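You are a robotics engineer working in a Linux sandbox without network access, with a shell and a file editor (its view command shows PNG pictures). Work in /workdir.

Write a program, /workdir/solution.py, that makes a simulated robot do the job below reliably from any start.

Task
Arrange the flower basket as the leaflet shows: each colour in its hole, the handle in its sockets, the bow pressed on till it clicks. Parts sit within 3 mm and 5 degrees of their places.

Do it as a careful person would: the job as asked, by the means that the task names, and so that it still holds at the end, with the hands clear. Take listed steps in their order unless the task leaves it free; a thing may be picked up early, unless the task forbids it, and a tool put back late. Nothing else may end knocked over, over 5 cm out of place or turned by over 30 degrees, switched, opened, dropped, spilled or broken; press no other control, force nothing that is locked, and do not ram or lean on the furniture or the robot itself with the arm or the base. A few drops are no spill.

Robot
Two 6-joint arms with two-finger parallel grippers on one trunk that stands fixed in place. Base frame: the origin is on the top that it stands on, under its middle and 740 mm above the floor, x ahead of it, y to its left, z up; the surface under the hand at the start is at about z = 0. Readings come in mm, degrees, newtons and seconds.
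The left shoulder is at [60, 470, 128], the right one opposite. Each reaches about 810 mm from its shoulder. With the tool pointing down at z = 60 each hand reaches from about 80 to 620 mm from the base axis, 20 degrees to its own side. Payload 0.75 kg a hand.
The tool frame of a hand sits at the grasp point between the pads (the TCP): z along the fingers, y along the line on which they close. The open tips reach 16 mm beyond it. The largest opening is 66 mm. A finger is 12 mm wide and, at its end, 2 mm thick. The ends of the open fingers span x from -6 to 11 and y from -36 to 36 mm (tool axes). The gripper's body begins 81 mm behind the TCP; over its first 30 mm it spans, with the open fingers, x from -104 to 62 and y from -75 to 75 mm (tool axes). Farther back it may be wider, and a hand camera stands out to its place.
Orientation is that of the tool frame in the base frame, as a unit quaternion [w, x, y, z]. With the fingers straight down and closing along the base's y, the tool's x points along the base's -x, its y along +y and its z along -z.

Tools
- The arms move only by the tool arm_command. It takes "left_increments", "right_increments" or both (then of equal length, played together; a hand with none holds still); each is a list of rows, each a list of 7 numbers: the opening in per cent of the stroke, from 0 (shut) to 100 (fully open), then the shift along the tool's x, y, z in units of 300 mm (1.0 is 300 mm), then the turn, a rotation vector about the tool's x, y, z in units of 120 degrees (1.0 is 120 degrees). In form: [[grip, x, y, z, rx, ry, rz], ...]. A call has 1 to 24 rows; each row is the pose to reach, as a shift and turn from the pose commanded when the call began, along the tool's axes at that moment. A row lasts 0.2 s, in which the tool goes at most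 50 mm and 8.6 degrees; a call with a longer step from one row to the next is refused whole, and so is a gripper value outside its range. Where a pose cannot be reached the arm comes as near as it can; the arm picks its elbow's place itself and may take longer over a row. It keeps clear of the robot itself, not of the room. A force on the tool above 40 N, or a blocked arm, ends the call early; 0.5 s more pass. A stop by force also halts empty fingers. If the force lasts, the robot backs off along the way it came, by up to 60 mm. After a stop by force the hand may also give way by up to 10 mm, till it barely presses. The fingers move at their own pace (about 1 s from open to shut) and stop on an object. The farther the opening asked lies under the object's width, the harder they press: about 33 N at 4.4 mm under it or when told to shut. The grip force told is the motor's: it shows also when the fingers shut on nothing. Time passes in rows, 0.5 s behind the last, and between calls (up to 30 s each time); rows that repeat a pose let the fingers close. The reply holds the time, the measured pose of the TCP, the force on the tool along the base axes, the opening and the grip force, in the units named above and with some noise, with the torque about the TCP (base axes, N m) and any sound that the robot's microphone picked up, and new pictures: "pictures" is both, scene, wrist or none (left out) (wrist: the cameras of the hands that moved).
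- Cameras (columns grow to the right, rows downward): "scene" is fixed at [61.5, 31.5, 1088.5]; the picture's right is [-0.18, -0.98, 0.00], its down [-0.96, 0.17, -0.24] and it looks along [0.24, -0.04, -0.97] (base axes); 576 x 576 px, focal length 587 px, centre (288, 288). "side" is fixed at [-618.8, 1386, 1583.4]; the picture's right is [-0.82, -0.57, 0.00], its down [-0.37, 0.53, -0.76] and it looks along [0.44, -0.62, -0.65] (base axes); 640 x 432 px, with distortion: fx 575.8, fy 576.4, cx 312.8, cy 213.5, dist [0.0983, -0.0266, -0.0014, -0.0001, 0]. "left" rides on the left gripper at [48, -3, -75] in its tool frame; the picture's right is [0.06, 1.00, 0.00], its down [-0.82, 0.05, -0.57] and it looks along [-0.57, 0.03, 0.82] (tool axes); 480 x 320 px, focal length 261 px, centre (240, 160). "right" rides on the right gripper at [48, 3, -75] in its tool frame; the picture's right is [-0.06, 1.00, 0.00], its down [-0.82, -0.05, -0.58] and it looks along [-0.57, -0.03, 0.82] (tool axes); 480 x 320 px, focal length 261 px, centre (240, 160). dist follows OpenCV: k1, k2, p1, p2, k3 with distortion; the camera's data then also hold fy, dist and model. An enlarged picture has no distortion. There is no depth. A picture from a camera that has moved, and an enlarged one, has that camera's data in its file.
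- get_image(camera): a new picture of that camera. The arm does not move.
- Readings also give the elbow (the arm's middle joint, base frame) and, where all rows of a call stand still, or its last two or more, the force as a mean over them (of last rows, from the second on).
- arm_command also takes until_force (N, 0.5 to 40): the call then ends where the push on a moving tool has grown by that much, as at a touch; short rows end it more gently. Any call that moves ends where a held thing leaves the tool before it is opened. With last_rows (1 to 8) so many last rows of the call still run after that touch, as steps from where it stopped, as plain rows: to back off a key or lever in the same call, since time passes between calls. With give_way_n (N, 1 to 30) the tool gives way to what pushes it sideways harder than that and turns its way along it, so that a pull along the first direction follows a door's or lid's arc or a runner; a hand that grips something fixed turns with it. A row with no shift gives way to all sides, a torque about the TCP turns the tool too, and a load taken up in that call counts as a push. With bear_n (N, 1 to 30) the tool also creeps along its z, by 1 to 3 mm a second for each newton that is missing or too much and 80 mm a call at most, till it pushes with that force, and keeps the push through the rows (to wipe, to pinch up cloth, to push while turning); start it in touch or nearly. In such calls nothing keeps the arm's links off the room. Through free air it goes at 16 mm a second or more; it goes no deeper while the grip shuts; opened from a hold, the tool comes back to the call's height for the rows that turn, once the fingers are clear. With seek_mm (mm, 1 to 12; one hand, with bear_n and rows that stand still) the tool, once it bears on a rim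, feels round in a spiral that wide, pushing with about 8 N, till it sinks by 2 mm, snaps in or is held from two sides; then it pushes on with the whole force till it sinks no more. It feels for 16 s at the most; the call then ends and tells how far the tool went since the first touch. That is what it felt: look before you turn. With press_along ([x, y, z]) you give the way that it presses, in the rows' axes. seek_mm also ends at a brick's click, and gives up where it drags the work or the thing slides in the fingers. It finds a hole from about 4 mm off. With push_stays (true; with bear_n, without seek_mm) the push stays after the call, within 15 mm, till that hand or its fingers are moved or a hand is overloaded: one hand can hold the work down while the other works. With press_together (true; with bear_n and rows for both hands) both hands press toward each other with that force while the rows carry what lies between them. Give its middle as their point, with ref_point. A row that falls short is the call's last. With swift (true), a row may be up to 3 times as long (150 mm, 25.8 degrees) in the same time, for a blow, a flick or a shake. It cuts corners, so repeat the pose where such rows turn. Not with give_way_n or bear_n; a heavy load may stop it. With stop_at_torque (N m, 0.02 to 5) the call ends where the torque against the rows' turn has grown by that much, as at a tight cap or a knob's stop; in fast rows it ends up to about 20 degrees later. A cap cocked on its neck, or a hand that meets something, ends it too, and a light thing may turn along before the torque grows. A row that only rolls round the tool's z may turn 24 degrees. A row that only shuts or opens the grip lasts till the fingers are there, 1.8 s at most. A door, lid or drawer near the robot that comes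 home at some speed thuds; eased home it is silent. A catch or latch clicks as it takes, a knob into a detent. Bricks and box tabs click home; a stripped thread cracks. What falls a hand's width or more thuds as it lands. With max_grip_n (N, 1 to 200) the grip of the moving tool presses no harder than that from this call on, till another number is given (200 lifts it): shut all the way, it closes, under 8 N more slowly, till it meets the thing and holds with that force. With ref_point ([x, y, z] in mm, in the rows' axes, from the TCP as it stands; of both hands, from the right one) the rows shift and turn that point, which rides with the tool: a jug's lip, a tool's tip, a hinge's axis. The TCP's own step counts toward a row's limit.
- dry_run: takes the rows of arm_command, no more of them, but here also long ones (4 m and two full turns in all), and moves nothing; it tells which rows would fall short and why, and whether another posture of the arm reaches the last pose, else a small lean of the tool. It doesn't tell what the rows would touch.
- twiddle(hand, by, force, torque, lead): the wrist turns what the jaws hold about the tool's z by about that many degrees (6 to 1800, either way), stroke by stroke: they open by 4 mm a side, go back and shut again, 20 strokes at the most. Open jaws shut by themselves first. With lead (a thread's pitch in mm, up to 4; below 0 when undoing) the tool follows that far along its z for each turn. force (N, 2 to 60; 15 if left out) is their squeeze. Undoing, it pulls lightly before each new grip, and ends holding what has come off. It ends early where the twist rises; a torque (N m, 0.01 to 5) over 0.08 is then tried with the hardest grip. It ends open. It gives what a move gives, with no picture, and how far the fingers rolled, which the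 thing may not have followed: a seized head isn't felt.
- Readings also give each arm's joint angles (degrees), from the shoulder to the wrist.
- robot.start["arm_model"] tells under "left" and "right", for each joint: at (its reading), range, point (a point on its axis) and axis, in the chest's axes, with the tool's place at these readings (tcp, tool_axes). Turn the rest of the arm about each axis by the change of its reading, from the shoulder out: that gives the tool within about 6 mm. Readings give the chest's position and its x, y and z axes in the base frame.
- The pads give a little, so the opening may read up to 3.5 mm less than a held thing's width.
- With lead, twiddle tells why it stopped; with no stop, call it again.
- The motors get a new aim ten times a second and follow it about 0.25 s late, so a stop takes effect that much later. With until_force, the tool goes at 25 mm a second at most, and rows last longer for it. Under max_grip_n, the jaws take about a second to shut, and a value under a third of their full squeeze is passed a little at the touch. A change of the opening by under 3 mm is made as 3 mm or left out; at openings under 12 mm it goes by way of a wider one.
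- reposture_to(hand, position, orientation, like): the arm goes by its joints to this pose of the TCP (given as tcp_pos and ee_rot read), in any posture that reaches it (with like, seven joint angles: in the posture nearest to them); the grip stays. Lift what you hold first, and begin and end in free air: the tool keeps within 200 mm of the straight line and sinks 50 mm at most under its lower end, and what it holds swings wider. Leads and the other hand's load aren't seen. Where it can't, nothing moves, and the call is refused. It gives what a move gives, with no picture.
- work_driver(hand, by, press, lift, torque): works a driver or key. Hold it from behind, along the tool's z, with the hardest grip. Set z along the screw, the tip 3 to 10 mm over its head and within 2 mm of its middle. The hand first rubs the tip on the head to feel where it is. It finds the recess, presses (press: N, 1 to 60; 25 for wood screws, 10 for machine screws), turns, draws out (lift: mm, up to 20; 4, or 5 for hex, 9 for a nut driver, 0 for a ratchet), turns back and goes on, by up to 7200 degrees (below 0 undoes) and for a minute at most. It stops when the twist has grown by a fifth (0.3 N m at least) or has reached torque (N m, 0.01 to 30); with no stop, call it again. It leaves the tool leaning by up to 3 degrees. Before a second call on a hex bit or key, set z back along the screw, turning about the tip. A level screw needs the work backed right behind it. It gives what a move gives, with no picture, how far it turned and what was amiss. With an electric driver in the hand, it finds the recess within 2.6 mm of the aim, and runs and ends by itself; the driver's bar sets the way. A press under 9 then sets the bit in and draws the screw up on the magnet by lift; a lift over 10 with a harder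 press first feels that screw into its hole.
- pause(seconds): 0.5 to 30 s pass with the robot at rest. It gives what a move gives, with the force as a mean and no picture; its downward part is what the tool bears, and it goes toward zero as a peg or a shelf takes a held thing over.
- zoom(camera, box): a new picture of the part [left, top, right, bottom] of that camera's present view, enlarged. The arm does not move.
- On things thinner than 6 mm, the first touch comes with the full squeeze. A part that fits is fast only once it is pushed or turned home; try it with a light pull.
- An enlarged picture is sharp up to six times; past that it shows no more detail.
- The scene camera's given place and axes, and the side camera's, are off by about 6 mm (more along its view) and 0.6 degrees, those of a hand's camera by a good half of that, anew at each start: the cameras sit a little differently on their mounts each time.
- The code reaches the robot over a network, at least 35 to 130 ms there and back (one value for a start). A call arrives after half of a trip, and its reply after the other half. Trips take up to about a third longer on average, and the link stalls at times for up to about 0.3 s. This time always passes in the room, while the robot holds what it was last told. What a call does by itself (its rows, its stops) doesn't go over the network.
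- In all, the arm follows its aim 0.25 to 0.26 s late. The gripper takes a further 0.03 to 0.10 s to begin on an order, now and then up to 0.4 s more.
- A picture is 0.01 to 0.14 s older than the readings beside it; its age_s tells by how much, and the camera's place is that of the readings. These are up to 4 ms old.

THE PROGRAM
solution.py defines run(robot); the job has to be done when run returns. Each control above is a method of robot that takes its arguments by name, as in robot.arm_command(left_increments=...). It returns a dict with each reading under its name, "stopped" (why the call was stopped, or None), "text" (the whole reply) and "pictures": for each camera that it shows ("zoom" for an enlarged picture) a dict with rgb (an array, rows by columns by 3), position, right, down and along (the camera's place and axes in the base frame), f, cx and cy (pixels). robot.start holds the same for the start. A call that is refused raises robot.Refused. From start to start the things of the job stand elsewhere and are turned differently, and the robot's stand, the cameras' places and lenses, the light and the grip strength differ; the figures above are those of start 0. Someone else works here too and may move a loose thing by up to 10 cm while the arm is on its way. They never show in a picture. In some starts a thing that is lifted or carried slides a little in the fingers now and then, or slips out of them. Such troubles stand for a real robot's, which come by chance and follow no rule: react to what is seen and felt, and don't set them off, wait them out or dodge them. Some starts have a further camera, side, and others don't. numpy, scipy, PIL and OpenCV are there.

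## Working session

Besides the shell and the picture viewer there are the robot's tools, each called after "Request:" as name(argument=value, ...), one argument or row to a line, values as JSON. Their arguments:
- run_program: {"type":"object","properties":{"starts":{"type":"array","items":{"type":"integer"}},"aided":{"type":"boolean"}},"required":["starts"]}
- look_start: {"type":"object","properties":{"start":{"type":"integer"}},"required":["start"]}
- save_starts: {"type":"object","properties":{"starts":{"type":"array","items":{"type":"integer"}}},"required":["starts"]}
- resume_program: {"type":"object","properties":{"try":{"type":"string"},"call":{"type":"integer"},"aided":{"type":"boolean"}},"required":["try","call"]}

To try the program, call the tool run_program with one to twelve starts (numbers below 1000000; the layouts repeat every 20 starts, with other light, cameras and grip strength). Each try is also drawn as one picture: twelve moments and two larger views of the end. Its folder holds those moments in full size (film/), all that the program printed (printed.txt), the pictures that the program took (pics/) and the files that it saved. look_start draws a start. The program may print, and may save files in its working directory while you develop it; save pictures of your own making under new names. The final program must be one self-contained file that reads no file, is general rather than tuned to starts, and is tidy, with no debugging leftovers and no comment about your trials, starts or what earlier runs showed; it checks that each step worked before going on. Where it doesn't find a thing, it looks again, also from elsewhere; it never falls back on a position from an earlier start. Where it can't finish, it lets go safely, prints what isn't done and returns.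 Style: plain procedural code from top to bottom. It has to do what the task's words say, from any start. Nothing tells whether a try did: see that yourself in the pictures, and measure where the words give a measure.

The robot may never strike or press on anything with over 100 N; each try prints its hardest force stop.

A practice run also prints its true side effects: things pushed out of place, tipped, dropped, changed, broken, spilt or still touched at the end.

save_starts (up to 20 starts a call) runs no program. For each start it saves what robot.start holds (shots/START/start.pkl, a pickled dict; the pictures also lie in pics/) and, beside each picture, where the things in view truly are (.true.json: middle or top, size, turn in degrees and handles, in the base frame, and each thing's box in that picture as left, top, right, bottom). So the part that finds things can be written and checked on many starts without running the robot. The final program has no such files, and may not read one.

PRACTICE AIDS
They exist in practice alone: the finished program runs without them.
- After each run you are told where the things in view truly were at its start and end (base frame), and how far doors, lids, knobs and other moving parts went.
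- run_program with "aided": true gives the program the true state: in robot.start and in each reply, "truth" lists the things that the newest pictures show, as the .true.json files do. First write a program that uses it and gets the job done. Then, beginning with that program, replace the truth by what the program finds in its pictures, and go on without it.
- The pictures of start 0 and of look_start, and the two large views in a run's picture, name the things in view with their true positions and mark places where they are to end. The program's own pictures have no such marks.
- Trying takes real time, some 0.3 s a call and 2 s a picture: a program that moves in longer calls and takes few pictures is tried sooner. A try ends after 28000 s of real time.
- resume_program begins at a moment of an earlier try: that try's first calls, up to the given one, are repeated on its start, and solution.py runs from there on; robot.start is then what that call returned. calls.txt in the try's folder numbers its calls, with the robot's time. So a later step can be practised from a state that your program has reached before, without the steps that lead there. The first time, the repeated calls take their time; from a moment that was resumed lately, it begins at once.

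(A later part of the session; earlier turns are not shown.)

```bash
cd /workdir && cat src/p0_base.py src/p1_motion.py main.py src/dev_hooks.py
```

```text
"""Arranges the flower basket as its leaflet shows.

All places are in the board frame: millimetres from the middle of the parts board, at table height.
The grid printed on the board calibrates the scene camera and both arms.
"""
import itertools

import cv2
import numpy as np
from scipy.sparse.csgraph import dijkstra
from scipy.spatial import ConvexHull
from scipy.spatial.transform import Rotation

ARMS = ('left', 'right')
SIDE = {'left': 1, 'right': -1}
OTHER = {'left': 'right', 'right': 'left'}
X, Y, Z = np.eye(3)
BOARD_Z = 6.0
BOARD_HALF = (150.0, 400.0)

STATE = {}
ARM = {}
THING = {}


class Trouble(Exception):
    """A step did not work."""


# ---------------------------------------------------------------- geometry

def unit(v):
    v = np.asarray(v, float)
    return v / np.maximum(np.linalg.norm(v, axis=-1, keepdims=True), 1e-9)


def norm(v):
    return np.linalg.norm(v, axis=-1)


def turn(v):
    """Rotation matrix of a rotation vector in degrees."""
    return Rotation.from_rotvec(np.radians(v)).as_matrix()


def turn_of(R):
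    return np.degrees(Rotation.from_matrix(R).as_rotvec())


def about(axis, deg):
    """Rotation matrices about the x (0), y (1) or z (2) axis."""
    c, s = np.cos(np.radians(deg)), np.sin(np.radians(deg))
    R = np.zeros(np.shape(deg) + (3, 3))
    i, j = (axis + 1) % 3, (axis + 2) % 3
    R[..., axis, axis] = 1
    R[..., i, i] = R[..., j, j] = c
    R[..., j, i], R[..., i, j] = s, -s
    return R


def angle(a, b):
    return np.degrees(np.arccos(np.clip((unit(a) * unit(b)).sum(-1), -1, 1)))


def swing(a, b):
    """The shortest rotation that takes direction a to direction b."""
    return turn(unit(np.cross(a, b)) * angle(a, b))


def tool_axes(z, y):
    """Tool orientation with the fingers along z, closing as nearly along y as can be."""
    z = unit(z)
    x = unit(np.cross(y, z))
    return np.stack([x, np.cross(z, x), z], -1)


def pointing(heading, lean):
    """Tool pointing down, with its hand camera looking along heading, leant that way by lean."""
    return about(2, heading) @ about(1, 180.0 - np.asarray(lean))


def from_quat(q):
    return Rotation.from_quat([q[1], q[2], q[3], q[0]]).as_matrix()


def to_quat(R):
    return np.roll(Rotation.from_matrix(R).as_quat(), 1).tolist()


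# ---------------------------------------------------------------- arm kinematics

UPPER, FORE, HAND = 305.85, 300.0, 199.75
BEND = 11.227
Q_LOW = np.array([-150.0, -85, 27, -150, 14, -168])
Q_HIGH = np.array([150.0, 62, 165, 150, 119, 168])
# Errors of an arm: joint zeros, camera place and turn, base place and turn, sag under weight.
ERROR_SIZE = np.array([1, 1, 1, 3, 3, 3, 3.5, 3.5, 3.5, .4, .4, .4, 20, 20, 3, .3, .3, 1.5, .08, .15, .4])


def chain(q):
    """Tool pose, joint points and joint axes, from the shoulder, for joint angles q."""
    q = np.asarray(q, float)
    A = about(2, q[..., 0])
    elbow = (A @ about(1, q[..., 1] + BEND))[..., 2] * UPPER
    B = A @ about(1, q[..., 1] + q[..., 2] - 90)
    wrist = elbow + B[..., 0] * FORE
    C = B @ about(0, q[..., 3])
    R = C @ about(1, q[..., 4]) @ about(0, q[..., 5]) @ about(1, 90.0)
    points = np.stack([0 * elbow, 0 * elbow, elbow, wrist, wrist, wrist], -2)
    axes = np.stack([A[..., 2], A[..., 1], A[..., 1], B[..., 0], C[..., 1], R[..., 2]], -2)
    return wrist + R[..., 2] * HAND, R, points, axes


def solve_chain(p, R):
    w = p - R[..., 2] * HAND
    d = norm(w)
    at_shoulder = np.arccos(np.clip((UPPER ** 2 + d ** 2 - FORE ** 2) / (2 * UPPER * d), -1, 1))
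    at_elbow = np.arccos(np.clip((UPPER ** 2 + FORE ** 2 - d ** 2) / (2 * UPPER * FORE), -1, 1))
    q0 = np.degrees(np.arctan2(w[..., 1], w[..., 0]))
    q1 = np.degrees(np.arctan2(norm(w[..., :2]), w[..., 2]) - at_shoulder) - BEND
    q2 = 180 - np.degrees(at_elbow) + BEND
    M = np.swapaxes(about(2, q0) @ about(1, q1 + q2 - 90), -1, -2) @ R @ about(1, -90.0)
    wrist = [np.arctan2(M[..., 1, 0], -M[..., 2, 0]), np.arccos(np.clip(M[..., 0, 0], -1, 1)),
             np.arctan2(M[..., 0, 1], M[..., 0, 2])]
    return np.stack([q0, q1, q2, *np.degrees(wrist)], -1)


def within_limits(q):
    return np.all((q > Q_LOW) & (q < Q_HIGH), -1)


def weight_torque(q):
    _, R, P, A = chain(q)
    masses = [(P[..., 2, :] / 2, 0.8, 2), ((P[..., 2, :] + P[..., 3, :]) / 2, 0.7, 3),
              (P[..., 3, :] + 90 * R[..., 2] - 10 * R[..., 0], 0.7, 6)]
    torque = np.zeros(np.shape(q))
    for centre, mass, joints in masses:
        torque[..., :joints] += (np.cross(centre[..., None, :] - P, -mass * Z) * A).sum(-1)[..., :joints]
    return torque / 100


def joint_error(arm, q):
    e = ARM[arm]['error']
    return e[:6] + weight_torque(q) * [0, e[18], e[19], e[20], e[20], 0]


def true_chain(arm, q):
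    """As chain, in the board frame and with the arm's calibrated errors."""
    e = ARM[arm]['error']
    p, R, P, A = chain(q + joint_error(arm, q))
    B = turn(e[15:18]) @ ARM[arm]['base'][1]
    base = ARM[arm]['base'][0] + e[12:15]
    return p @ B.T + base, B @ R, P @ B.T + base, A @ B.T


def joints_for(arm, p, R):
    """The joint readings at which the tool truly has this pose."""
    e = ARM[arm]['error']
    B = turn(e[15:18]) @ ARM[arm]['base'][1]
    q = solve_chain((p - ARM[arm]['base'][0] - e[12:15]) @ B, B.T @ R)
    return q - joint_error(arm, q - e[:6])


def pose(arm):
    return true_chain(arm, ARM[arm]['q'])[:2]


def read_joints(arm, reply):
    """Joint angles that agree best with all the readings."""
    s = SIDE[arm]
    told = np.array(reply[arm + '_joint angles'])[[0, 1, 3, 4, 5, 6]] * [-s, 1, 1, -s, 1, -s]
    p, R, P, A = chain(told)
    shoulder = ARM[arm]['shoulder']
    to_tool = np.radians(np.cross(A, p - P)).T
    to_elbow = np.radians(np.cross(A, P[2] - P)).T * [1, 1, 0, 0, 0, 0]
    M = np.vstack([to_tool / 0.1, A.T / 0.06, to_elbow / 0.15, np.eye(6) / 0.05])
    b = np.r_[(reply[arm + '_tcp_pos'] - shoulder - p) / 0.1, turn_of(from_quat(reply[arm + '_ee_rot']) @ R.T) / 0.06,
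              (reply[arm + '_elbow'] - shoulder - P[2]) / 0.15, np.zeros(6)]
    return told + np.linalg.lstsq(M, b, rcond=None)[0]


# ---------------------------------------------------------------- moving

STROKE = 66.0
SAG = np.array([0, 0.165, 0.2, 0.6, 0.2, 0])
FRICTION = np.array([0.3, 0.42, 0.5, 0.22, 0.15, 0.3])
COMPLIANCE = np.array([1.4, 0.3, 0.42, 5.0, 2.0, 5.0])
FRICTION_BY_LOAD = np.array([0, 0.05, 0, 0, 0, 0])


def call(name, **arguments):
    reply = getattr(STATE['robot'], name)(**arguments)
    take_readings(reply)
    return reply


def take_readings(reply):
    for arm in ARMS:
        if reply.get(arm + '_tcp_pos') is not None:
            ARM[arm].update(q=read_joints(arm, reply), width=reply[arm + '_grip_width'],
                            force=np.array(reply[arm + '_force']))


def start_arms(robot):
    STATE.update(robot=robot, clicked=False)
    start = robot.start
    for arm in ARMS:
        shoulder = np.array(start['arm_model'][arm]['point'][1]) + [0, 0, round(start['chest position'][2])]
        R = from_quat(start[arm + '_ee_rot'])
        cam = camera(start['pictures'][arm])
        ARM[arm] = {'shoulder': shoulder, 'base': (shoulder, np.eye(3)), 'error': np.zeros(len(ERROR_SIZE)),
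                    'mount': (R.T @ (cam['p'] - start[arm + '_tcp_pos']), R.T @ cam['R']), 'lens': (cam['f'], cam['c']),
                    'views': [], 'slack': np.zeros((2, 6)), 'opening': STROKE, 'load': None, 'way_back': None, 'blocked': [], 'clicked': False}
    take_readings(start)


def friction(q):
    return FRICTION + FRICTION_BY_LOAD * abs(weight_torque(q))


def lead(arm, q, way):
    """How far the soft joints' command must lie beyond q for them to arrive there, moving that way."""
    slack = ARM[arm]['slack']
    learnt = slack[0] * (1 - way) / 2 + slack[1] * (1 + way) / 2
    return -SAG * weight_torque(q) + way * friction(q) + learnt


def reset_aim(arm, q=None):
    """Gives the arm an absolute command, so that its commanded pose is known."""
    q = ARM[arm]['q'] if q is None else q
    aim = q + lead(arm, q, 0)
    p, R = chain(aim)[:2]
    call('reposture_to', hand=arm, position=(p + ARM[arm]['shoulder']).tolist(), orientation=to_quat(R))
    ARM[arm].update(aim=aim, aim_lost=False, pull=np.zeros(6))


def send(arm, aims, **options):
    """Plays commanded joint angles as rows. True if nothing stopped them."""
    state = ARM[arm]
    for first in range(0, len(aims), 24):
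        part = np.array(aims[first:first + 24])
        p0, R0 = chain(state['aim'])[:2]
        p, R = chain(part)[:2]
        grip = np.full((len(part), 1), 100 * state['opening'] / STROKE)
        rows = np.hstack([grip, (p - p0) @ R0 / 300, turn_of(R0.T @ R) / 120])
        reply = call('arm_command', **{arm + '_increments': rows.tolist()}, **options)
        state['clicked'] |= any('snap' in text or 'click' in text for text in reply['text'].splitlines() if 'heard' in text)
        for aim in part:
            state.update(aim=aim, pull=np.clip(state['pull'] + (aim - state['aim']) / friction(aim), -1, 1))
        if reply['stopped'] or 'bear_n' in options:
            state.update(aim=state['q'] + lead(arm, state['q'], 0), aim_lost=True, pull=np.zeros(6))
        if state['load'] and state['width'] < 0.5 * state['held_width']:
            name, state['load'] = state['load'][0], None
            del THING[name]
            raise Trouble('the ' + name + ' slipped out of the fingers')
        if reply['stopped']:
            return False
    return True


def follow(arm, path, learn=True):
    """Follows joint readings, one a row, making up for sag and friction."""
    state = ARM[arm]
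    path = np.vstack([state['q'], path])
    index = np.arange(1, len(path))
    span = path[np.minimum(index + 1, len(path) - 1)] - path[np.maximum(index - 2, 0)]
    way = np.tanh(span / 0.04)
    aims = [state['aim']]
    for aim in path[1:] + lead(arm, path[1:], way):
        (p0, p1), (R0, R1) = chain([aims[-1], aim])[:2]
        steps = int(max(norm(p1 - p0) / 46, norm(turn_of(R0.T @ R1)) / 8.2)) + 1
        aims += list(np.linspace(aims[-1], aim, steps + 1)[1:])
    if not send(arm, aims[1:]):
        state['blocked'] += [state['q'] + 0.5 * unit(path[-1] - state['q'])] * (not state['way_back'])
        raise Trouble('the ' + arm + ' arm was stopped on its way')
    if learn:
        miss = np.clip(path[-1] - state['q'], -0.4, 0.4) * 0.35 * (abs(way[-1]) > 0.7)
        state['slack'] = np.clip(state['slack'] + miss * [way[-1] < 0, way[-1] > 0], -0.6, 0.6)


def eased(count):
    """Fractions of a way in count full steps, with shorter ones at its end."""
    steps = np.ones(int(np.ceil(count)) or 1)
    if count > 1.5:
        steps = np.r_[0.6, steps[1:], 0.45, 0.2]
    return np.cumsum(steps) / steps.sum()


def line(arm, p, R, step, learn=True):
    """Moves the tool along a straight line, by step millimetres a row."""
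    p0, R0 = pose(arm)
    spin = turn_of(R0.T @ R)
    t = eased(max(norm(p - p0) / step, norm(spin) / 5))[:, None]
    path = joints_for(arm, p0 + t * (p - p0), R0 @ turn(t * spin))
    if np.any(path < Q_LOW - 6) or np.any(path > Q_HIGH + 6):
        raise Trouble('a straight move lies out of reach')
    follow(arm, path, learn)


def nudge(arm, points, shifts, spin, lever):
    """A small step that shifts these points, which ride with the tool, and turns the tool; a degree counts as lever millimetres.

    A joint that turns back has to cross its dead zone, which is inexact, so such joints are spared where possible.
    """
    state = ARM[arm]
    tool, T, P, A = true_chain(arm, state['q'])
    weights = np.array([1, 1, 0.7]) / np.sqrt(len(points))
    M = np.vstack([np.radians(np.cross(A, tool + T @ point - P)).T * weights[:, None] for point in points] + [lever * A.T])
    b = np.r_[(shifts * weights).ravel(), lever * spin]
    choices = []
    for used in map(np.array, itertools.product((0.0, 1.0), repeat=6)):
        step = used * np.linalg.solve((M * used).T @ (M * used) + 0.1 * np.eye(6), (M * used).T @ b)
        crossing = used * (np.sign(step) - state['pull'])
        cost = norm(M @ step - b) ** 2 + 0.1 * step @ step + norm(0.05 * crossing * norm(M.T)) ** 2
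        choices.append((cost, step + 0.8 * crossing * friction(state['q'])))
    step = min(choices, key=lambda choice: choice[0])[1]
    if not send(arm, [state['aim'] + step / max(1, abs(step).max() / 2.5)]):
        raise Trouble('the ' + arm + ' arm was stopped on its way')


def home_in(arm, p, R, points, way, step, within=None):
    """Comes down the way to a pose in small steps, then, if within is given, brings the points that near their places."""
    steps, lever = None, max(0.7, norm(points).max() / 100)
    for count in itertools.count():
        tool, T = pose(arm)
        miss, spin = tool + points @ T.T - p - points @ R.T, turn_of(R @ T.T)
        height = miss.mean(0) @ way
        steps = steps or max(1, int(height / step + 0.7))
        error = max(norm(miss * [1, 1, 0.5]).max(), norm(spin) * lever / 2)
        if count >= steps and (not within or count >= steps + 5 or error < within * (1 + 0.12 * (count - steps))):
            note('home_in', count - steps, miss.ravel(), -spin)
            return
        down = np.clip(height / max(steps - count, 1.3 if within else 1), -step, 1.3 * step)
        nudge(arm, points, 0.65 * (height * way - miss) - down * way, 0.55 * spin, lever)


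def press(arm, point, travel):
    """Pushes straight down with this point of the tool, ever harder, till a click is heard or the point has sunk this far."""
    state = ARM[arm]
    tool, T, P, A = true_chain(arm, state['q'])
    per_newton = COMPLIANCE * np.cross(A, P - tool - T @ point)[:, 2] / 1000
    rest, first = state['aim'], state['force'][2]
    for force in range(4, 50, 3):
        if state['clicked'] or tool[2] - pose(arm)[0][2] > travel or state['force'][2] > min(first + 30, 34):
            break
        if not send(arm, [rest + force * per_newton]):
            return
        note('press', force, pose(arm)[0] - tool, turn_of(pose(arm)[1] @ T.T), state['force'], state['width'])
    send(arm, np.linspace(state['aim'], rest, 7)[1:])


def set_opening(arm, width, **options):
    ARM[arm]['opening'] = float(np.clip(width, 0, STROKE))
    send(arm, [ARM[arm]['aim']], **options)


def sweep(arm, waypoints, gaps_at=None):
    """Moves by the joints through the waypoints, slowly where the gaps to other things are small."""
    corners = np.vstack([ARM[arm]['q'], waypoints])
    dense = np.vstack([np.linspace(a, b, 50) for a, b in zip(corners, corners[1:])])
    p, R = chain(dense)[:2]
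    cost = np.maximum(norm(np.diff(p, axis=0)) / 36, norm(turn_of(np.swapaxes(R[:-1], 1, 2) @ R[1:])) / 7)
    cost = np.maximum(cost, abs(np.diff(dense, axis=0)).max(1) / 9)
    if gaps_at:
        cost /= np.clip(gaps_at(dense[1:]) / 28, 0.15, 1)
    cost = np.r_[0, np.cumsum(cost + 1e-9)]
    t = eased(cost[-1]) * cost[-1]
    follow(arm, np.column_stack([np.interp(t, cost, column) for column in dense.T]))




def run(robot):
    start_arms(robot)
    try:
        clear_the_view()
        calibrate_scene()
        pictures = []
        for arm in ARMS:
            pictures += calibrate_arm(arm)
            sweep(arm, [park_joints(arm)])
        look_round(pictures)
        arrange()
    except (Trouble, robot.Refused) as trouble:
        print('Stopped:', trouble)
        withdraw()
    print('Not done: ' + ', '.join(undone()) if undone() else 'The basket is arranged.')
import pickle, time, os, traceback
DEV = {'n': 0, 'log': [], 'pic': 0, 't0': time.time(), 'time': 0}
np.set_printoptions(precision=2, suppress=True, linewidth=200)
_call = call
def call(name, **kw):
    r = _call(name, **kw)
    DEV['n'] += 1
    DEV['time'] = r.get('time_s') or DEV['time']
    DEV['last'] = r
    if r.get('truth'): DEV['truth'] = r['truth']
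    if r.get('stopped'): note('STOPPED', r['stopped'])
    extra = [l for l in r['text'].splitlines() if not l.startswith(('time_s', 'left_', 'right_', 'chest', 'pictures', 'truth', 'taken', 'head pan')) and 'joints allow' not in l]
    if extra and name != 'zoom': note('text:', ' | '.join(extra)[:400])
    return r
_with_picture = with_picture
def with_picture(name, picture):
    cam = _with_picture(name, picture)
    os.makedirs('cams', exist_ok=True)
    DEV['pic'] = cam['id'] = DEV['n']
    ok, buf = cv2.imencode('.png', cam['rgb'][..., ::-1], [cv2.IMWRITE_PNG_COMPRESSION, 1])
    pickle.dump(dict(cam, rgb=buf, tag=DEV.get('tag', '')), open('cams/%04d.pkl' % DEV['n'], 'wb'))
    return cam
def note(*a):
    print('[%d %.0fs]' % (DEV['n'], DEV['time']), *[np.round(x, 2) if isinstance(x, (float, np.ndarray)) else x for x in a], file=open('log.txt', 'a'))
def checkpoint(name):
    note('CHECKPOINT', name, 'real %.0fs' % (time.time() - DEV['t0']))
    pickle.dump(({k: v for k, v in STATE.items() if k != 'robot'}, ARM, THING, DEV['n']), open('ck_%s.pkl' % name, 'wb'))
def restore(robot, path):
    s, a, t, n = pickle.load(open('/workdir/' + path, 'rb'))
    STATE.update(s); ARM.update(a); THING.update(t); DEV['n'] = n; STATE['robot'] = robot
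_fit_outline = fit_outline
def fit_outline(name, views, *a, **k):
    r = _fit_outline(name, views, *a, **k)
    if os.path.isdir('cams'):
        os.makedirs('fits', exist_ok=True)
        for cam in views:
            if cam.get('id', 0) > DEV['n'] - 4:
                f = 'fits/%04d.pkl' % cam['id']
                old = pickle.load(open(f, 'rb')) if os.path.exists(f) else []
                pickle.dump(old + [(name, r[0], r[1], cam['p'])], open(f, 'wb'))
    return r
_send = send
def send(arm, aims, **o):
    a0, q0 = ARM[arm]['aim'].copy(), ARM[arm]['q'].copy()
    r = _send(arm, aims, **o)
    with open('moves.pkl', 'ab') as f: pickle.dump(dict(arm=arm, n=DEV['n'], a0=a0, q0=q0, aims=np.array(aims), q=ARM[arm]['q'].copy(), force=ARM[arm]['force'], torque=np.array(DEV['last'][arm + '_wrist_torque']), tag=DEV.get('tag', '')), f)
    return r
```

```bash
cd /workdir && cat src/p2_shapes.py src/p5_planning.py
```

```text
# ---------------------------------------------------------------- the parts

# The holes of the stem block as the leaflet fills them: the near row from the left, then the far row.
HOLES = {'red': (-16, 48), 'yellow': (-16, 16), 'blue': (-16, -16), 'pink': (-16, -48),
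         'white': (16, 48), 'purple': (16, 16), 'green': (16, -16), 'orange': (16, -48)}
ANCHOR = dict({name: 'block' for name in HOLES}, block='basket', handle='basket', bow='handle')
STEM = {name: 61.5 if x < 0 else 89.5 for name, (x, _) in HOLES.items()}
RACK_HOLES = [np.array([75.0, s * y, 38]) for s in (1, -1) for y in (165, 220, 275, 330)]
HOLE_DEPTH = 28.0
LINER_Z = 44.5
BLOCK_RISE = 18.5
SPAN, LEG, PIN, STUD_FOOT, STUD_TOP = 76.0, 139.0, 18.5, 5.0, 14.5
STAND = np.array([-35.0, -250, 29.5])
ARCH = [(0, -0.9), (20, -1.8), (34.6, -6), (44.1, -11), (53.7, -19.7), (60.6, -29.3), (68.6, -48.6), (72.9, -68.5), (75.6, -95), (SPAN, -131)]
SLOPE = about(1, -54.4)


def box(middle, half, R=np.eye(3), radius=0.0):
    """A solid: a box, padded by radius."""
    return np.array(middle, float), R, np.array(half, float), radius


def rod(a, b, radius):
    a, b = np.array(a, float), np.array(b, float)
    return box((a + b) / 2, [0, 0, norm(b - a) / 2], tool_axes(b - a, [0.6, 0.64, 0.48]), radius)


def edge(a, b, step=6.0, radius=0.0):
    """Outline points (place, tangent, radius, facing). Seen from above, the thing lies to their right."""
    a, b = np.array(a, float), np.array(b, float)
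    count = max(1, round(norm(b - a) / step))
    return [[*(a + (b - a) * (i + 0.5) / count), *unit(b - a), radius, 0, 0, 0] for i in range(count)]


def tube(a, b, radius, step=6.0):
    return edge(a, b, step, radius) + edge(b, a, step, radius)


def rim(middle, radius, count, hole=False):
    spokes = about(2, np.arange(count) * 360 / count)
    return [[*(middle + radius * R[:, 0]), *(R[:, 1] if hole else -R[:, 1]), 0, 0, 0, 0] for R in spokes]


def ball(middle, radius, count, facing=(0, 0, 0)):
    i = np.arange(count) + 0.5
    height = 1 - 2 * i / count
    ways = np.column_stack([np.sqrt(1 - height ** 2) * np.cos(2.4 * i), np.sqrt(1 - height ** 2) * np.sin(2.4 * i), height])
    return [[*middle, *way, radius, *facing] for way in ways]


def loop(corners, step):
    return [point for a, b in zip(corners, corners[1:] + corners[:1]) for point in edge(a, b, step)]


def creases(corners):
    """Outline points on the edges of a convex body. They face between the two faces that meet there."""
    hull = ConvexHull(corners)
    points = []
    for i, k in itertools.product(range(len(hull.simplices)), range(3)):
        first, second = hull.equations[[i, hull.neighbors[i, k]], :3]
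        if i < hull.neighbors[i, k] and first @ second < 0.999:
            facing = (first + second) / (1 + first @ second)
            points += [[*point[:7], *facing] for point in edge(*corners[np.delete(hull.simplices[i], k)], 5)]
    return points


def oblong(x, y):
    return [(x, y, 0), (x, -y, 0), (-x, -y, 0), (-x, y, 0)]


def flower_shape(name):
    """From the middle of the head, with the stem along -z."""
    tip = -STEM[name]
    stem = tube([0, 0, -14], [0, 0, -24], 4.45, 3) + tube([0, 0, -29], [0, 0, tip + 3], 2.3, 3)
    return {'solids': [box([0, 0, 0], [0, 0, 0], radius=11.5), rod([0, 0, -12], [0, 0, -22], 4.8), rod([0, 0, -24], [0, 0, tip + 2.5], 2.5)],
            'outline': [(name, 0.8, ball([0, 0, 0], 11.2, 30)), ('stem', 0.15, stem + ball([0, 0, tip + 1.6], 1.6, 20, -Z))]}


def block_shape():
    """From the middle of its top, long along y."""
    holes = [point for x, y in HOLES.values() for point in rim(np.array([x, y, 0]), 2.8, 8, hole=True)]
    return {'solids': [box([0, 0, -18], [28, 65, 18])], 'outline': [('block', 0.15, holes), ('block', 0.3, loop(oblong(28, 65), 9))]}


def basket_shape():
    """From the middle of its liner's top, long along y."""
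    t = np.radians(np.arange(0, 361, 22.5))
    wall = np.column_stack([51 * np.cbrt(np.cos(t)) * abs(np.cos(t)) ** 0.2, 92 * np.cbrt(np.sin(t)) * abs(np.sin(t)) ** 0.2, 0 * t - 13])
    walls = [box((a + b) / 2, [0, 21, norm(b - a) / 2], tool_axes(b - a, Z), 4.5) for a, b in zip(wall, wall[1:])]
    sockets = [point for s in (1, -1) for point in rim(s * SPAN * Y, 3.1, 14, hole=True)]
    return {'solids': walls + [box([0, 0, -20], [42, 80, 20])],
            'outline': [('liner', 0.3, sockets), ('liner', 0.4, loop(oblong(28.7, 65.7)[::-1], 9))]}


def handle_shape():
    """From the middle of the cane at its top, spanning along y."""
    spans = [([0, s * a[0], a[1]], [0, s * b[0], b[1]]) for s in (1, -1) for a, b in zip(ARCH, ARCH[1:])]
    solids = [rod(a, b, 5) for a, b in spans] + [rod([0, 0, 0], [0, 0, STUD_TOP - 2.5], 2.5)]
    ends = tube([0, 0, STUD_FOOT + 1], [0, 0, STUD_TOP - 1], 2.5, 2) + ball([0, 0, STUD_TOP - 2], 2.2, 12, Z)
    for y in (SPAN, -SPAN):
        solids += [rod([0, y, -128], [0, y, 4 - LEG], 5.5), rod([0, y, -LEG], [0, y, 3 - LEG - PIN], 3)]
        ends += tube([0, y, 7 - LEG], [0, y, -LEG], 5.7, 2.5) + tube([0, y, -LEG - 2], [0, y, 2 - LEG - PIN], 2.8, 2)
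        ends += ball([0, y, 2 - LEG - PIN], 2.1, 16, -Z)
    cane = [point for a, b in spans for point in tube(a, b, 4.85, 8)]
    return {'solids': solids, 'outline': [('handle', 0.5, cane), ('handle', 0.15, ends)]}


def bow_shape():
    """From the middle of the knot's underside, with the loops along y."""
    t = np.radians(np.arange(0, 360, 22.5))
    out = (1 - np.cos(t)) / 2
    knot = np.vstack([np.column_stack([7.2 * np.cos(t), 7.2 * np.sin(t), z + 0 * t]) for z in (0, 14)])
    ribbon = np.vstack([np.column_stack([s * (3.9 + 6.9 * out), 4 + 24.8 * out, 8.6 + 9.2 * np.sin(t) * out ** 0.4]) for s in (1, -1)])
    solids, loops = [box([0, 0, 8], [2, 2, 3], radius=5)], []
    for s in (1, -1):
        solids += [box([0, s * 13, 8], [1, 3, 1], radius=5), box([0, s * 23, 8], [7, 3, 3], radius=3.5)]
        loops += [point for point in creases(ribbon * [1, s, 1]) if abs(point[1]) > 8]
    return {'solids': solids, 'outline': [('bow', 0.25, loops), ('bow', 0.2, creases(knot))]}


def leaflet_shape():
    """From the middle of its foot."""
    left, right, up = np.array([0, 210, 2]), np.array([0, -210, 2]), 110 * SLOPE[:, 0]
    return {'solids': [box(SLOPE @ [160, 0, -30], [160, 212, 30], SLOPE, 4)],
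            'outline': [('white', 1.0, edge(right, left, 14)), ('white', 1.0, edge(left, left + up, 8) + edge(right + up, right, 8))]}


SHAPE = {name: flower_shape(name) for name in HOLES}
SHAPE.update(block=block_shape(), basket=basket_shape(), handle=handle_shape(), bow=bow_shape(), leaflet=leaflet_shape())
FLOOR = [box([0, 0, -50], [2000, 2000, 50]), box([0, 0, 0], [*BOARD_HALF, BOARD_Z])]
RACKS = [box([75, s * 247.5, 19], [15, 100, 19]) for s in (1, -1)] + [box(STAND * [1, 1, 0.5], [15, 92, STAND[2] / 2])]
WALLS = [box([0, -790, 0], [2000, 100, 2000]), box([490, 0, 0], [100, 2000, 2000])]

# A finger's section at each depth: z, least and most x, inner and outer face from the opening.
FINGER = np.array([[16.5, -1.5, 8, 0, 1.5], [0, -8, 11.5, 1.5, 9], [-20, -16, 15.5, 3.5, 19], [-38, -23, 21, 5.5, 27],
                   [-55, -29, 29, 7.5, 29], [-74, -21, 21, 8, 29]])
GRIPPER_BODY = ([[x, y, -91, 22] for x in (-18, 8) for y in range(-63, 64, 18)]
                + [[x, y, z, 28] for x, z in ((-78, -118), (-92, -110)) for y in (-6, 6)]
                + [[50, 0, -84, 17], [33, 0, -86, 12], [-52, 0, -122, 22], [-3, 0, -120, 42], [0, 0, -160, 46], [0, 0, -200, 44]])


def finger_points(opening):
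    """Points on the two fingers, in the tool frame."""
    points = []
    for z in (16.5, 12, 7, 1, -6, -14, -23, -33, -44, -55, -68):
        x0, x1, inner, outer = [np.interp(-z, -FINGER[:, 0], column) for column in FINGER.T[1:]]
        points += [[x, opening / 2 + y, z] for x in np.linspace(x0, x1, 3 if z > -10 else 4) for y in (inner, outer)]
    return np.array([points, np.array(points) * [1, -1, 1]])


def placed(solids, p, R):
    return [(p + R @ middle, R @ axes, half, radius) for middle, axes, half, radius in solids]


def as_spheres(solids):
    spheres = []
    for middle, R, half, radius in solids:
        steps = [np.linspace(-h, h, int(np.ceil(2 * h / (16 if half.min() > 10 else 9))) + 1) for h in half]
        spheres += [[*(middle + R @ point), radius] for point in itertools.product(*steps)]
    return np.array(spheres)


def where(name):
    """The pose of a thing, held or not."""
    for arm in ARMS:
        if ARM[arm]['load'] and ARM[arm]['load'][0] == name:
            p, R = pose(arm)
            return p + R @ ARM[arm]['load'][1], R @ ARM[arm]['load'][2]
    return THING[name]['p'], THING[name]['R']


# ---------------------------------------------------------------- keeping clear

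def arm_spheres(arm, q, opening, load=None):
    """Middles and radii of spheres that cover the arm, and what it holds, at each of the joint readings."""
    fingers = finger_points(opening).reshape(-1, 3)
    spheres = [np.column_stack([fingers, 0 * fingers[:, 0]]), GRIPPER_BODY]
    if load:
        spheres.append(as_spheres(placed(SHAPE[load[0]]['solids'], load[1], load[2])))
    spheres = np.vstack(spheres)
    p, R, P, A = true_chain(arm, np.atleast_2d(q))
    shoulder, elbow, wrist = P[:, 0], P[:, 2], P[:, 3]
    knee = elbow - 0.04 * (elbow - shoulder) - 0.19 * np.cross(A[:, 1], elbow - shoulder)
    links = [knee + t * (shoulder - knee) for t in (0, 0.15, 0.3, 0.45)] + [elbow + t * (wrist - elbow) for t in np.arange(0, 0.9, 0.14)]
    middles = np.concatenate([p[:, None] + spheres[:, :3] @ np.swapaxes(R, 1, 2), np.stack(links, 1)], 1)
    return middles, np.r_[spheres[:, 3], np.full(len(links), 42.0)]


def arm_solids(arm, q=None, extra=0.0):
    p, R, P, _ = true_chain(arm, ARM[arm]['q'] if q is None else q)
    hand = [box([-5, 0, -90], [28, 72, 13], radius=5), rod([-80, 0, -116], [-90, 0, -112], 30), rod([-80, 0, -120], [48, 0, -86], 15),
            rod([0, 0, -120], [0, 0, -200], 42)]
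    for y in (ARM[arm]['width'] / 2, -ARM[arm]['width'] / 2):
        out = np.sign(y)
        hand += [rod([3, y + out, 13], [2, y + 5 * out, -2], 4.5), rod([2, y + 6 * out, -6], [0, y + 12 * out, -25], 10),
                 box([0, y + 18 * out, -52], [16, 1, 16], radius=11)]
    solids = placed(hand, p, R) + [rod(P[0], P[2], 40), rod(P[2], P[3], 38)]
    return [(middle, axes, half, radius + extra) for middle, axes, half, radius in solids]


def obstacles(but=()):
    """The solids of the fixtures and of all things, without the floor and the arms."""
    solids = RACKS + WALLS + [rod(STATE['pole'], STATE['pole'] + 1000 * Z, 28), rod(STATE['pole'], STATE['pole'] + 30 * Z, 58)]
    for arm in ARMS:
        foot = ARM[arm]['base'][0] * [1, 1, 0]
        solids += [rod(foot, foot + 100 * Z, 68), box(foot, [70, 70, 0], radius=36)]
    for name in THING:
        if name not in but:
            solids += placed(SHAPE[name]['solids'], *where(name))
    return solids


def clearance(middles, radii, solids, enough=30.0):
    """The least gap between each set of spheres and the solids, if it is under enough."""
    gaps = np.full(len(middles), enough)
    if not len(middles):
        return gaps
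    radii = np.broadcast_to(radii, middles.shape[1:2])
    low, high = middles.min(0) - radii[:, None], middles.max(0) + radii[:, None]
    for middle, R, half, radius in solids:
        size = abs(R) @ half + radius + enough
        near = np.all((high > middle - size) & (low < middle + size), 1)
        if near.any():
            beyond = abs((middles[:, near] - middle) @ R) - half
            gap = np.sqrt((np.maximum(beyond, 0) ** 2).sum(-1)) + np.minimum(beyond.max(-1), 0) - radii[near]
            gaps = np.minimum(gaps, gap.min(1) - radius)
    return gaps


def in_sight(eyes, points, solids):
    """The gap that each line from an eye to a point leaves to the solids; its last few millimetres do not count."""
    eyes, points = np.broadcast_arrays(np.atleast_2d(eyes), np.atleast_2d(points))
    steps = 3 + np.arange(1, 44) ** 1.55
    way = unit(eyes - points)[:, None] * np.minimum(steps, norm(eyes - points)[:, None] - 25)[..., None]
    return clearance(points[:, None] + way, 0.0, solids, 10.0)

# ---------------------------------------------------------------- planning

def grasp(place, R, width, opening, merit, final=True):
    """A way to hold a thing: its pose in the tool frame, the openings, and whether it can be fitted from there."""
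    return {'p': np.array(place, float), 'R': R, 'width': width, 'opening': opening, 'merit': merit, 'final': final}


def slanted(pitch, skew=0.0):
    """The axes, in the tool frame, of a thing that hangs at this slant within the pads' plane and this skew out of it."""
    return about(1, pitch) @ about(0, 180.0 + skew)


def flower_grasps(name):
    seen = 18 if STEM[name] > 70 else 35
    grasps = [grasp([2.5, 0, 8], slanted(pitch), 21, 32, -abs(pitch - 20) / 30 - 2 * (not 0 <= pitch <= seen))
              for pitch in range(-55, 56, 5)]
    for pitch, skew in itertools.product(range(-120, 121, 10), (0, -15, 15, -30, 30, -42, 42)):
        if abs(pitch) > 40:
            grasps.append(grasp([2.5, 0, 8], slanted(pitch, skew), 21, 29, -1 - abs(skew) / 15, False))
        if abs(pitch) > 50 and not skew:
            R = slanted(pitch)
            grasps += [grasp([3, 0, 12.5] + 21 * R[:, 2], R, 9.5, 18, -5, False), grasp([3, 0, 13.5] + 34 * R[:, 2], R, 5, 15, -8, False)]
    return grasps


def upright_grasps(held_at, depth, width, opening):
    """For a thing that is held across its x, at this point of it and this far along the fingers."""
    turns = [slanted(pitch) @ about(2, 90.0) for pitch in range(-45, 46, 5)]
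    return [grasp([3, 0, depth] - R @ held_at, R, width, opening, -angle(-R[:, 2], Z) / 20) for R in turns]


GRASPS = {name: flower_grasps(name) for name in HOLES}
GRASPS.update(block=upright_grasps(-8 * Z, 10, 56, STROKE), handle=upright_grasps(0 * Z, 9, 11, 26),
              bow=upright_grasps(9 * Z, 10.5, 14, 26) + [dict(grip, merit=grip['merit'] - 3) for grip in upright_grasps(9 * Z, 14, 14, 22)])
RISE = dict({name: 50.0 for name in HOLES}, block=42.0, handle=54.0, bow=32.0)


def same_poses(name, p, R):
    """All poses in which a thing looks as it does at these."""
    spins = about(2, np.arange(0, 360, 10.0) if name in HOLES else np.array([0, 180.0]))
    R = np.reshape(R, (-1, 1, 3, 3)) @ spins
    return np.repeat(np.reshape(p, (-1, 3)), len(spins), 0), R.reshape(-1, 3, 3)


def tool_for(hold, p, R):
    """The tool's pose when a thing, at this pose in the tool frame, has the pose p, R."""
    T = R @ hold[1].T
    return p - T @ hold[0], T


def way_out(T):
    """Upward, but within the plane between the pads."""
    return unit(Z - T[..., 2:, 1] * T[..., 1])


def leeway(q):
    """Degrees to the nearest limit of the joints. The wrist bends less far toward the block on its back."""
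    high = Q_HIGH - np.maximum(0, -25 * np.cos(np.radians(q[..., 5:]))) * [0, 0, 0, 0, 1, 0]
    return np.minimum(q - Q_LOW, high - q).min(-1)


def rate(arm, name, grip, p, R, rise, solids):
    """How well the hand gets at the thing, at each of these poses, with this grasp. Hopeless ones are -inf."""
    P, T = tool_for((grip['p'], grip['R']), p, R)
    q = joints_for(arm, P + np.array([0, 0.3, 0.6, 1])[:, None, None] * rise * way_out(T), T)
    room = leeway(q).min(0)
    good = np.nonzero((room > 2) & (abs(T[:, 2, 1]) < 0.65))[0]
    scores = np.full(len(P), -np.inf)
    if len(good):
        low = clearance(*arm_spheres(arm, q[0, good], grip['opening']), FLOOR)
        good = good[low > 1.2]
    if len(good):
        middles, radii = arm_spheres(arm, q[:, good].reshape(-1, 6), grip['opening'])
        radii = np.where(radii > 0, radii + 3, 0)
        gap = np.minimum(clearance(middles, radii, solids, 10.0), clearance(middles[:, radii > 0], radii[radii > 0], FLOOR, 10.0))
        gap = gap.reshape(4, -1).min(0)
        lean = angle(T[good, :, 2], -Z)
        merit = grip['merit'] - 8 / (1 + gap.clip(0)) - 12 / room[good] - 12 * abs(T[good, 2, 1]) - (lean / 60) ** 4
        scores[good] = np.where(gap > 1, merit, -np.inf)
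    return scores


def best_pose(arm, name, grip, p, R, rise, solids):
    """Of all the poses that look the same, the one that suits this grasp best, and its score."""
    p, R = same_poses(name, p, R)
    scores = rate(arm, name, grip, p, R, rise, solids)
    return scores.max(), p[scores.argmax()], R[scores.argmax()]


def surroundings(arm):
    """The solids that an arm, with what it holds, has to keep clear of."""
    return obstacles(but=(ARM[arm]['load'] or ())[:1]) + arm_solids(OTHER[arm], extra=8.0)


def gaps_along(arm, q, solids):
    """The gaps that the arm leaves to the solids and, at a third of their size, to the floor."""
    middles, radii = arm_spheres(arm, q, max(ARM[arm]['width'], ARM[arm]['opening']), ARM[arm]['load'])
    gaps = np.column_stack([clearance(middles, radii, solids), clearance(middles, radii, FLOOR, 90.0) / 3])
    for blocked in ARM[arm]['blocked']:
        gaps[:, 0] = np.minimum(gaps[:, 0], distance_moved(q, blocked) / 4 - 15)
    return np.where(leeway(q)[:, None] > -3, gaps, -100)


def distance_moved(a, b):
    return (np.radians(abs(a - b)) * [520, 520, 420, 200, 260, 130]).sum(-1) * 0.7


def stations(arm, ends, count):
    """Joint readings that a path may lead through: round its ends, and high up between them."""
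    random = np.random.default_rng(count)
    p, R = true_chain(arm, ends[0] + random.uniform(0, 1, (count, 1)) * (ends[1] - ends[0]))[:2]
    nodes = [[park_joints(arm)], joints_for(arm, p + random.uniform([-120, -60, 30], [30, 60, 260], (count, 3)), R)]
    for end, other in (ends, ends[::-1]):
        p, R = true_chain(arm, end)[:2]
        shifts = unit(random.normal([0, 0, 0.8], 1, (count, 3))) * random.uniform(25, 220, (count, 1))
        shifts[:12] = np.kron([[30], [70], [140]], [Z, -R[:, 2], -X, unit(ARM[arm]['base'][0] - p) + Z])
        near = joints_for(arm, p + shifts, R)
        blend = random.uniform(0, 1, (count, 1)) * (random.uniform(size=(count, 6)) < 0.5)
        nodes += [near, near + blend * (other - near), near + blend * (park_joints(arm) - near)]
    return np.vstack(nodes)


def find_path(arm, goal, margin, count):
    """Waypoints for the joints that keep this margin from everything, as far as the path's two ends allow."""
    solids = surroundings(arm)
    ends = np.array([ARM[arm]['q'], goal])
    at_ends = np.minimum(gaps_along(arm, ends, solids), margin) - [1.5, 0.7]
    nodes = stations(arm, ends, count)
    nodes = np.vstack([ends, nodes[(leeway(nodes) > 2) & (gaps_along(arm, nodes, solids).min(1) > margin)]])
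    lengths = distance_moved(nodes[:, None], nodes) + 60
    tolls, cleared = np.zeros(len(nodes)), set()
    for _ in range(6 * count):
        way, before = [1], dijkstra(lengths + tolls, indices=0, return_predecessors=True)[1]
        while way[0] > 0:
            way.insert(0, before[way[0]])
        if way[0] < 0:
            break
        for a, b in sorted(set(zip(way, way[1:])) - cleared):
            q = np.linspace(nodes[a], nodes[b], int(lengths[a, b] / 14))
            needed = (at_ends + distance_moved(q[:, None], ends)[..., None] * [0.15, 0.06]).min(1).clip(max=margin)
            if np.any(gaps_along(arm, q, solids) < needed):
                lengths[a, b] = lengths[b, a] = np.inf
                tolls[[a, b]] += 60
                break
            cleared.add((a, b))
        else:
            return nodes[way[1:]]
    return None


def viewpoint(arm, points, solids, radius, along=None):
    """Joint readings from which the hand's camera sees the points, and this far round them, if it can along this line."""
    middle = points.mean(0)
    random = np.random.default_rng(0)
    count = 8000
    reach = max(160.0, 2.0 * radius) + random.uniform(0, 1, count) ** 1.5 * 160
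    dip, heading = random.uniform(15, 80, count), random.uniform(0, 360, count)
    R = about(2, heading) @ about(1, 90 + dip) @ about(2, random.normal(-90, 45, count)) @ about(0, -9.0)
    eyes = middle - reach[:, None] * (R @ about(0, 9.0))[..., 2]
    q = joints_for(arm, *tool_for(ARM[arm]['mount'], eyes, R))
    merit = -reach / 100 - 10 / leeway(q).clip(1) - distance_moved(q, ARM[arm]['q']) / 1500
    if along is None:
        merit -= abs(dip - 45) / 25 + 6 * (0.7 - np.sin(np.radians(angle(eyes - middle, STATE['scene']['p'] - middle)))).clip(0)
    else:
        merit -= abs(dip - 35) / 20 + 3 * (about(2, heading)[..., 1] @ along) ** 2
    order = np.argsort(-merit)
    order = order[leeway(q[order]) > 4]
    place, axes = ARM[arm]['mount']
    cam = dict(hand_camera(arm), p=place, R=axes, tool=(0 * Z, np.eye(3)), width=STROKE, rgb=np.zeros((320, 480)))
    uv = project(cam, place + (points - eyes[order, None]) @ R[order] @ axes.T)
    order = order[(in_picture(cam, uv, 20) & (sample(finger_mask(cam, 7), uv) == 0)).all(1)]
    for first in range(0, len(order), 60):
        some = order[first:first + 60]
        for point in points:
            some = some[in_sight(eyes[some], point, solids) > 1.5] if len(some) else some
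        if len(some):
            some = some[(gaps_along(arm, q[some], surroundings(arm)) > [20, 13]).all(1)]
        if len(some):
            return q[some[0]]
    return None


def goal_of(name):
    """Where a part belongs, going by the part that takes it."""
    if name in HOLES:
        p, R = where('block')
        return p + R @ [*HOLES[name], STEM[name] - HOLE_DEPTH], R
    p, R = where('handle' if name == 'bow' else 'basket')
    return p + R[:, 2] * {'block': BLOCK_RISE, 'handle': LEG, 'bow': STUD_FOOT}[name], R


def levelled(name, R):
    """The pose of a flower or the bow, spun about its long axis till the fingers would close level on it."""
    if name == 'bow':
        return tool_axes(Z - R[2, 1] * R[:, 1], R[:, 1])
    if name not in HOLES or R[2, 2] > 0.95:
        return R
    return tool_axes(R[:, 2], np.cross(Z, R[:, 2]))


def fitting_grasps(name):
    """The arms and grasps with which a part can be put in its place, and their scores there."""
    solids = obstacles(but=[name])
    found = [(best_pose(arm, name, grip, *goal_of(name), RISE[name], solids)[0], arm, grip)
             for arm in ARMS for grip in GRASPS[name] if grip['final']]
    return [entry for entry in found if entry[0] > -np.inf]


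def lift_of(name, R):
    """How far a part is lifted straight up from where it rests."""
    return 25.0 if name in HOLES and R[2, 2] < 0.9 else RISE[name]


def free_poses(name, height, R):
    """Poses of a part on the board, at this height and turned from R about the upright, that are clear of all else."""
    spots = np.array([[x, s * y, height] for s in (1, -1) for x in (-115, -80, -45, -10, 20) for y in (0, 70, 130, 180, 230, 290, 350)])
    p, R = crossed(spots, about(2, np.arange(0, 360, 30.0)) @ R)
    spheres = as_spheres(SHAPE[name]['solids'])
    middles = p[:, None] + spheres[:, :3] @ np.swapaxes(R, 1, 2)
    free = clearance(middles, spheres[:, 3], obstacles(but=[name])) > 24
    free &= np.all(abs(middles[..., :2]) < np.subtract(BOARD_HALF, 14), (1, 2))
    return p[free], R[free]


def resting_places(name, fitting):
    """Free poses on the board from which a part can be picked up and fitted, and how well."""
    lying = about(1, np.degrees(np.arccos(9.5 / STEM[name]))) if name in HOLES else np.eye(3)
    p, R = free_poses(name, BOARD_Z + {'block': 36, 'bow': 0}.get(name, 11), lying)
    p, R = np.repeat(p, 2, 0), (R[:, None] @ about(2, np.array([0, 180.0]))).reshape(-1, 3, 3)
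    solids = obstacles(but=[name])
    scores = np.full(len(p), -30.0)
    for score, arm, grip in sorted(fitting, key=lambda entry: -entry[0])[:24]:
        scores = np.maximum(scores, rate(arm, name, grip, p, R, lift_of(name, lying), solids) + score - grip['merit'])
    scores = np.repeat(scores.reshape(-1, 2).max(1), 2) - norm(p - where(name)[0]) / 400
    best = np.argsort(-scores)[:160]
    return p[best], R[best], scores[best]


def best_rest(arm, name, grip, places):
    """Of these places, the one that is best for letting a part go from this grasp, just above the board, and its score."""
    p, R, later = places
    if name in HOLES and abs(grip['R'][1, 2]) > 0.1:
        p, R, later = *same_poses(name, p[:60], R[:60]), np.repeat(later[:60], 36)
    elif name in HOLES:
        R = R @ tool_axes(grip['R'][:, 2], Y).T @ grip['R']
    solids = obstacles(but=[name])
    for drop in (1, 3, 6):
        scores = rate(arm, name, grip, p + drop * Z, R, 25.0, solids) + later - grip['merit'] - drop / 2
        if len(p) and scores.max() > -np.inf:
            return scores.max(), p[scores.argmax()] + drop * Z, R[scores.argmax()]
    return -np.inf, None, None


def plan_pick(name, ignoring=()):
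    """The best arm, grasp and pose for picking a part up, and whether it can be fitted straight away. None if there is no way."""
    p, R = where(name)
    R = levelled(name, R)
    solids = obstacles(but=[name, *ignoring])
    fitting = fitting_grasps(name)
    plans = []
    for score, arm, grip in fitting:
        here, *at = best_pose(arm, name, grip, p, R, lift_of(name, R), solids)
        plans.append((score + here - grip['merit'], arm, grip, at, True))
    if max([plan[0] for plan in plans], default=-np.inf) < -9 and name != 'handle':
        picks = [(*best_pose(arm, name, grip, p, R, lift_of(name, R), solids), arm, grip) for arm in ARMS for grip in GRASPS[name]]
        picks = sorted([pick for pick in picks if pick[0] > -np.inf], key=lambda pick: -pick[0])
        places = resting_places(name, fitting) if picks else None
        for here, p1, R1, arm, grip in picks[:12]:
            plans.append((here + best_rest(arm, name, grip, places)[0] - 2, arm, grip, (p1, R1), False))
    return max([plan for plan in plans if plan[0] > -np.inf], key=lambda plan: plan[0], default=None)
```

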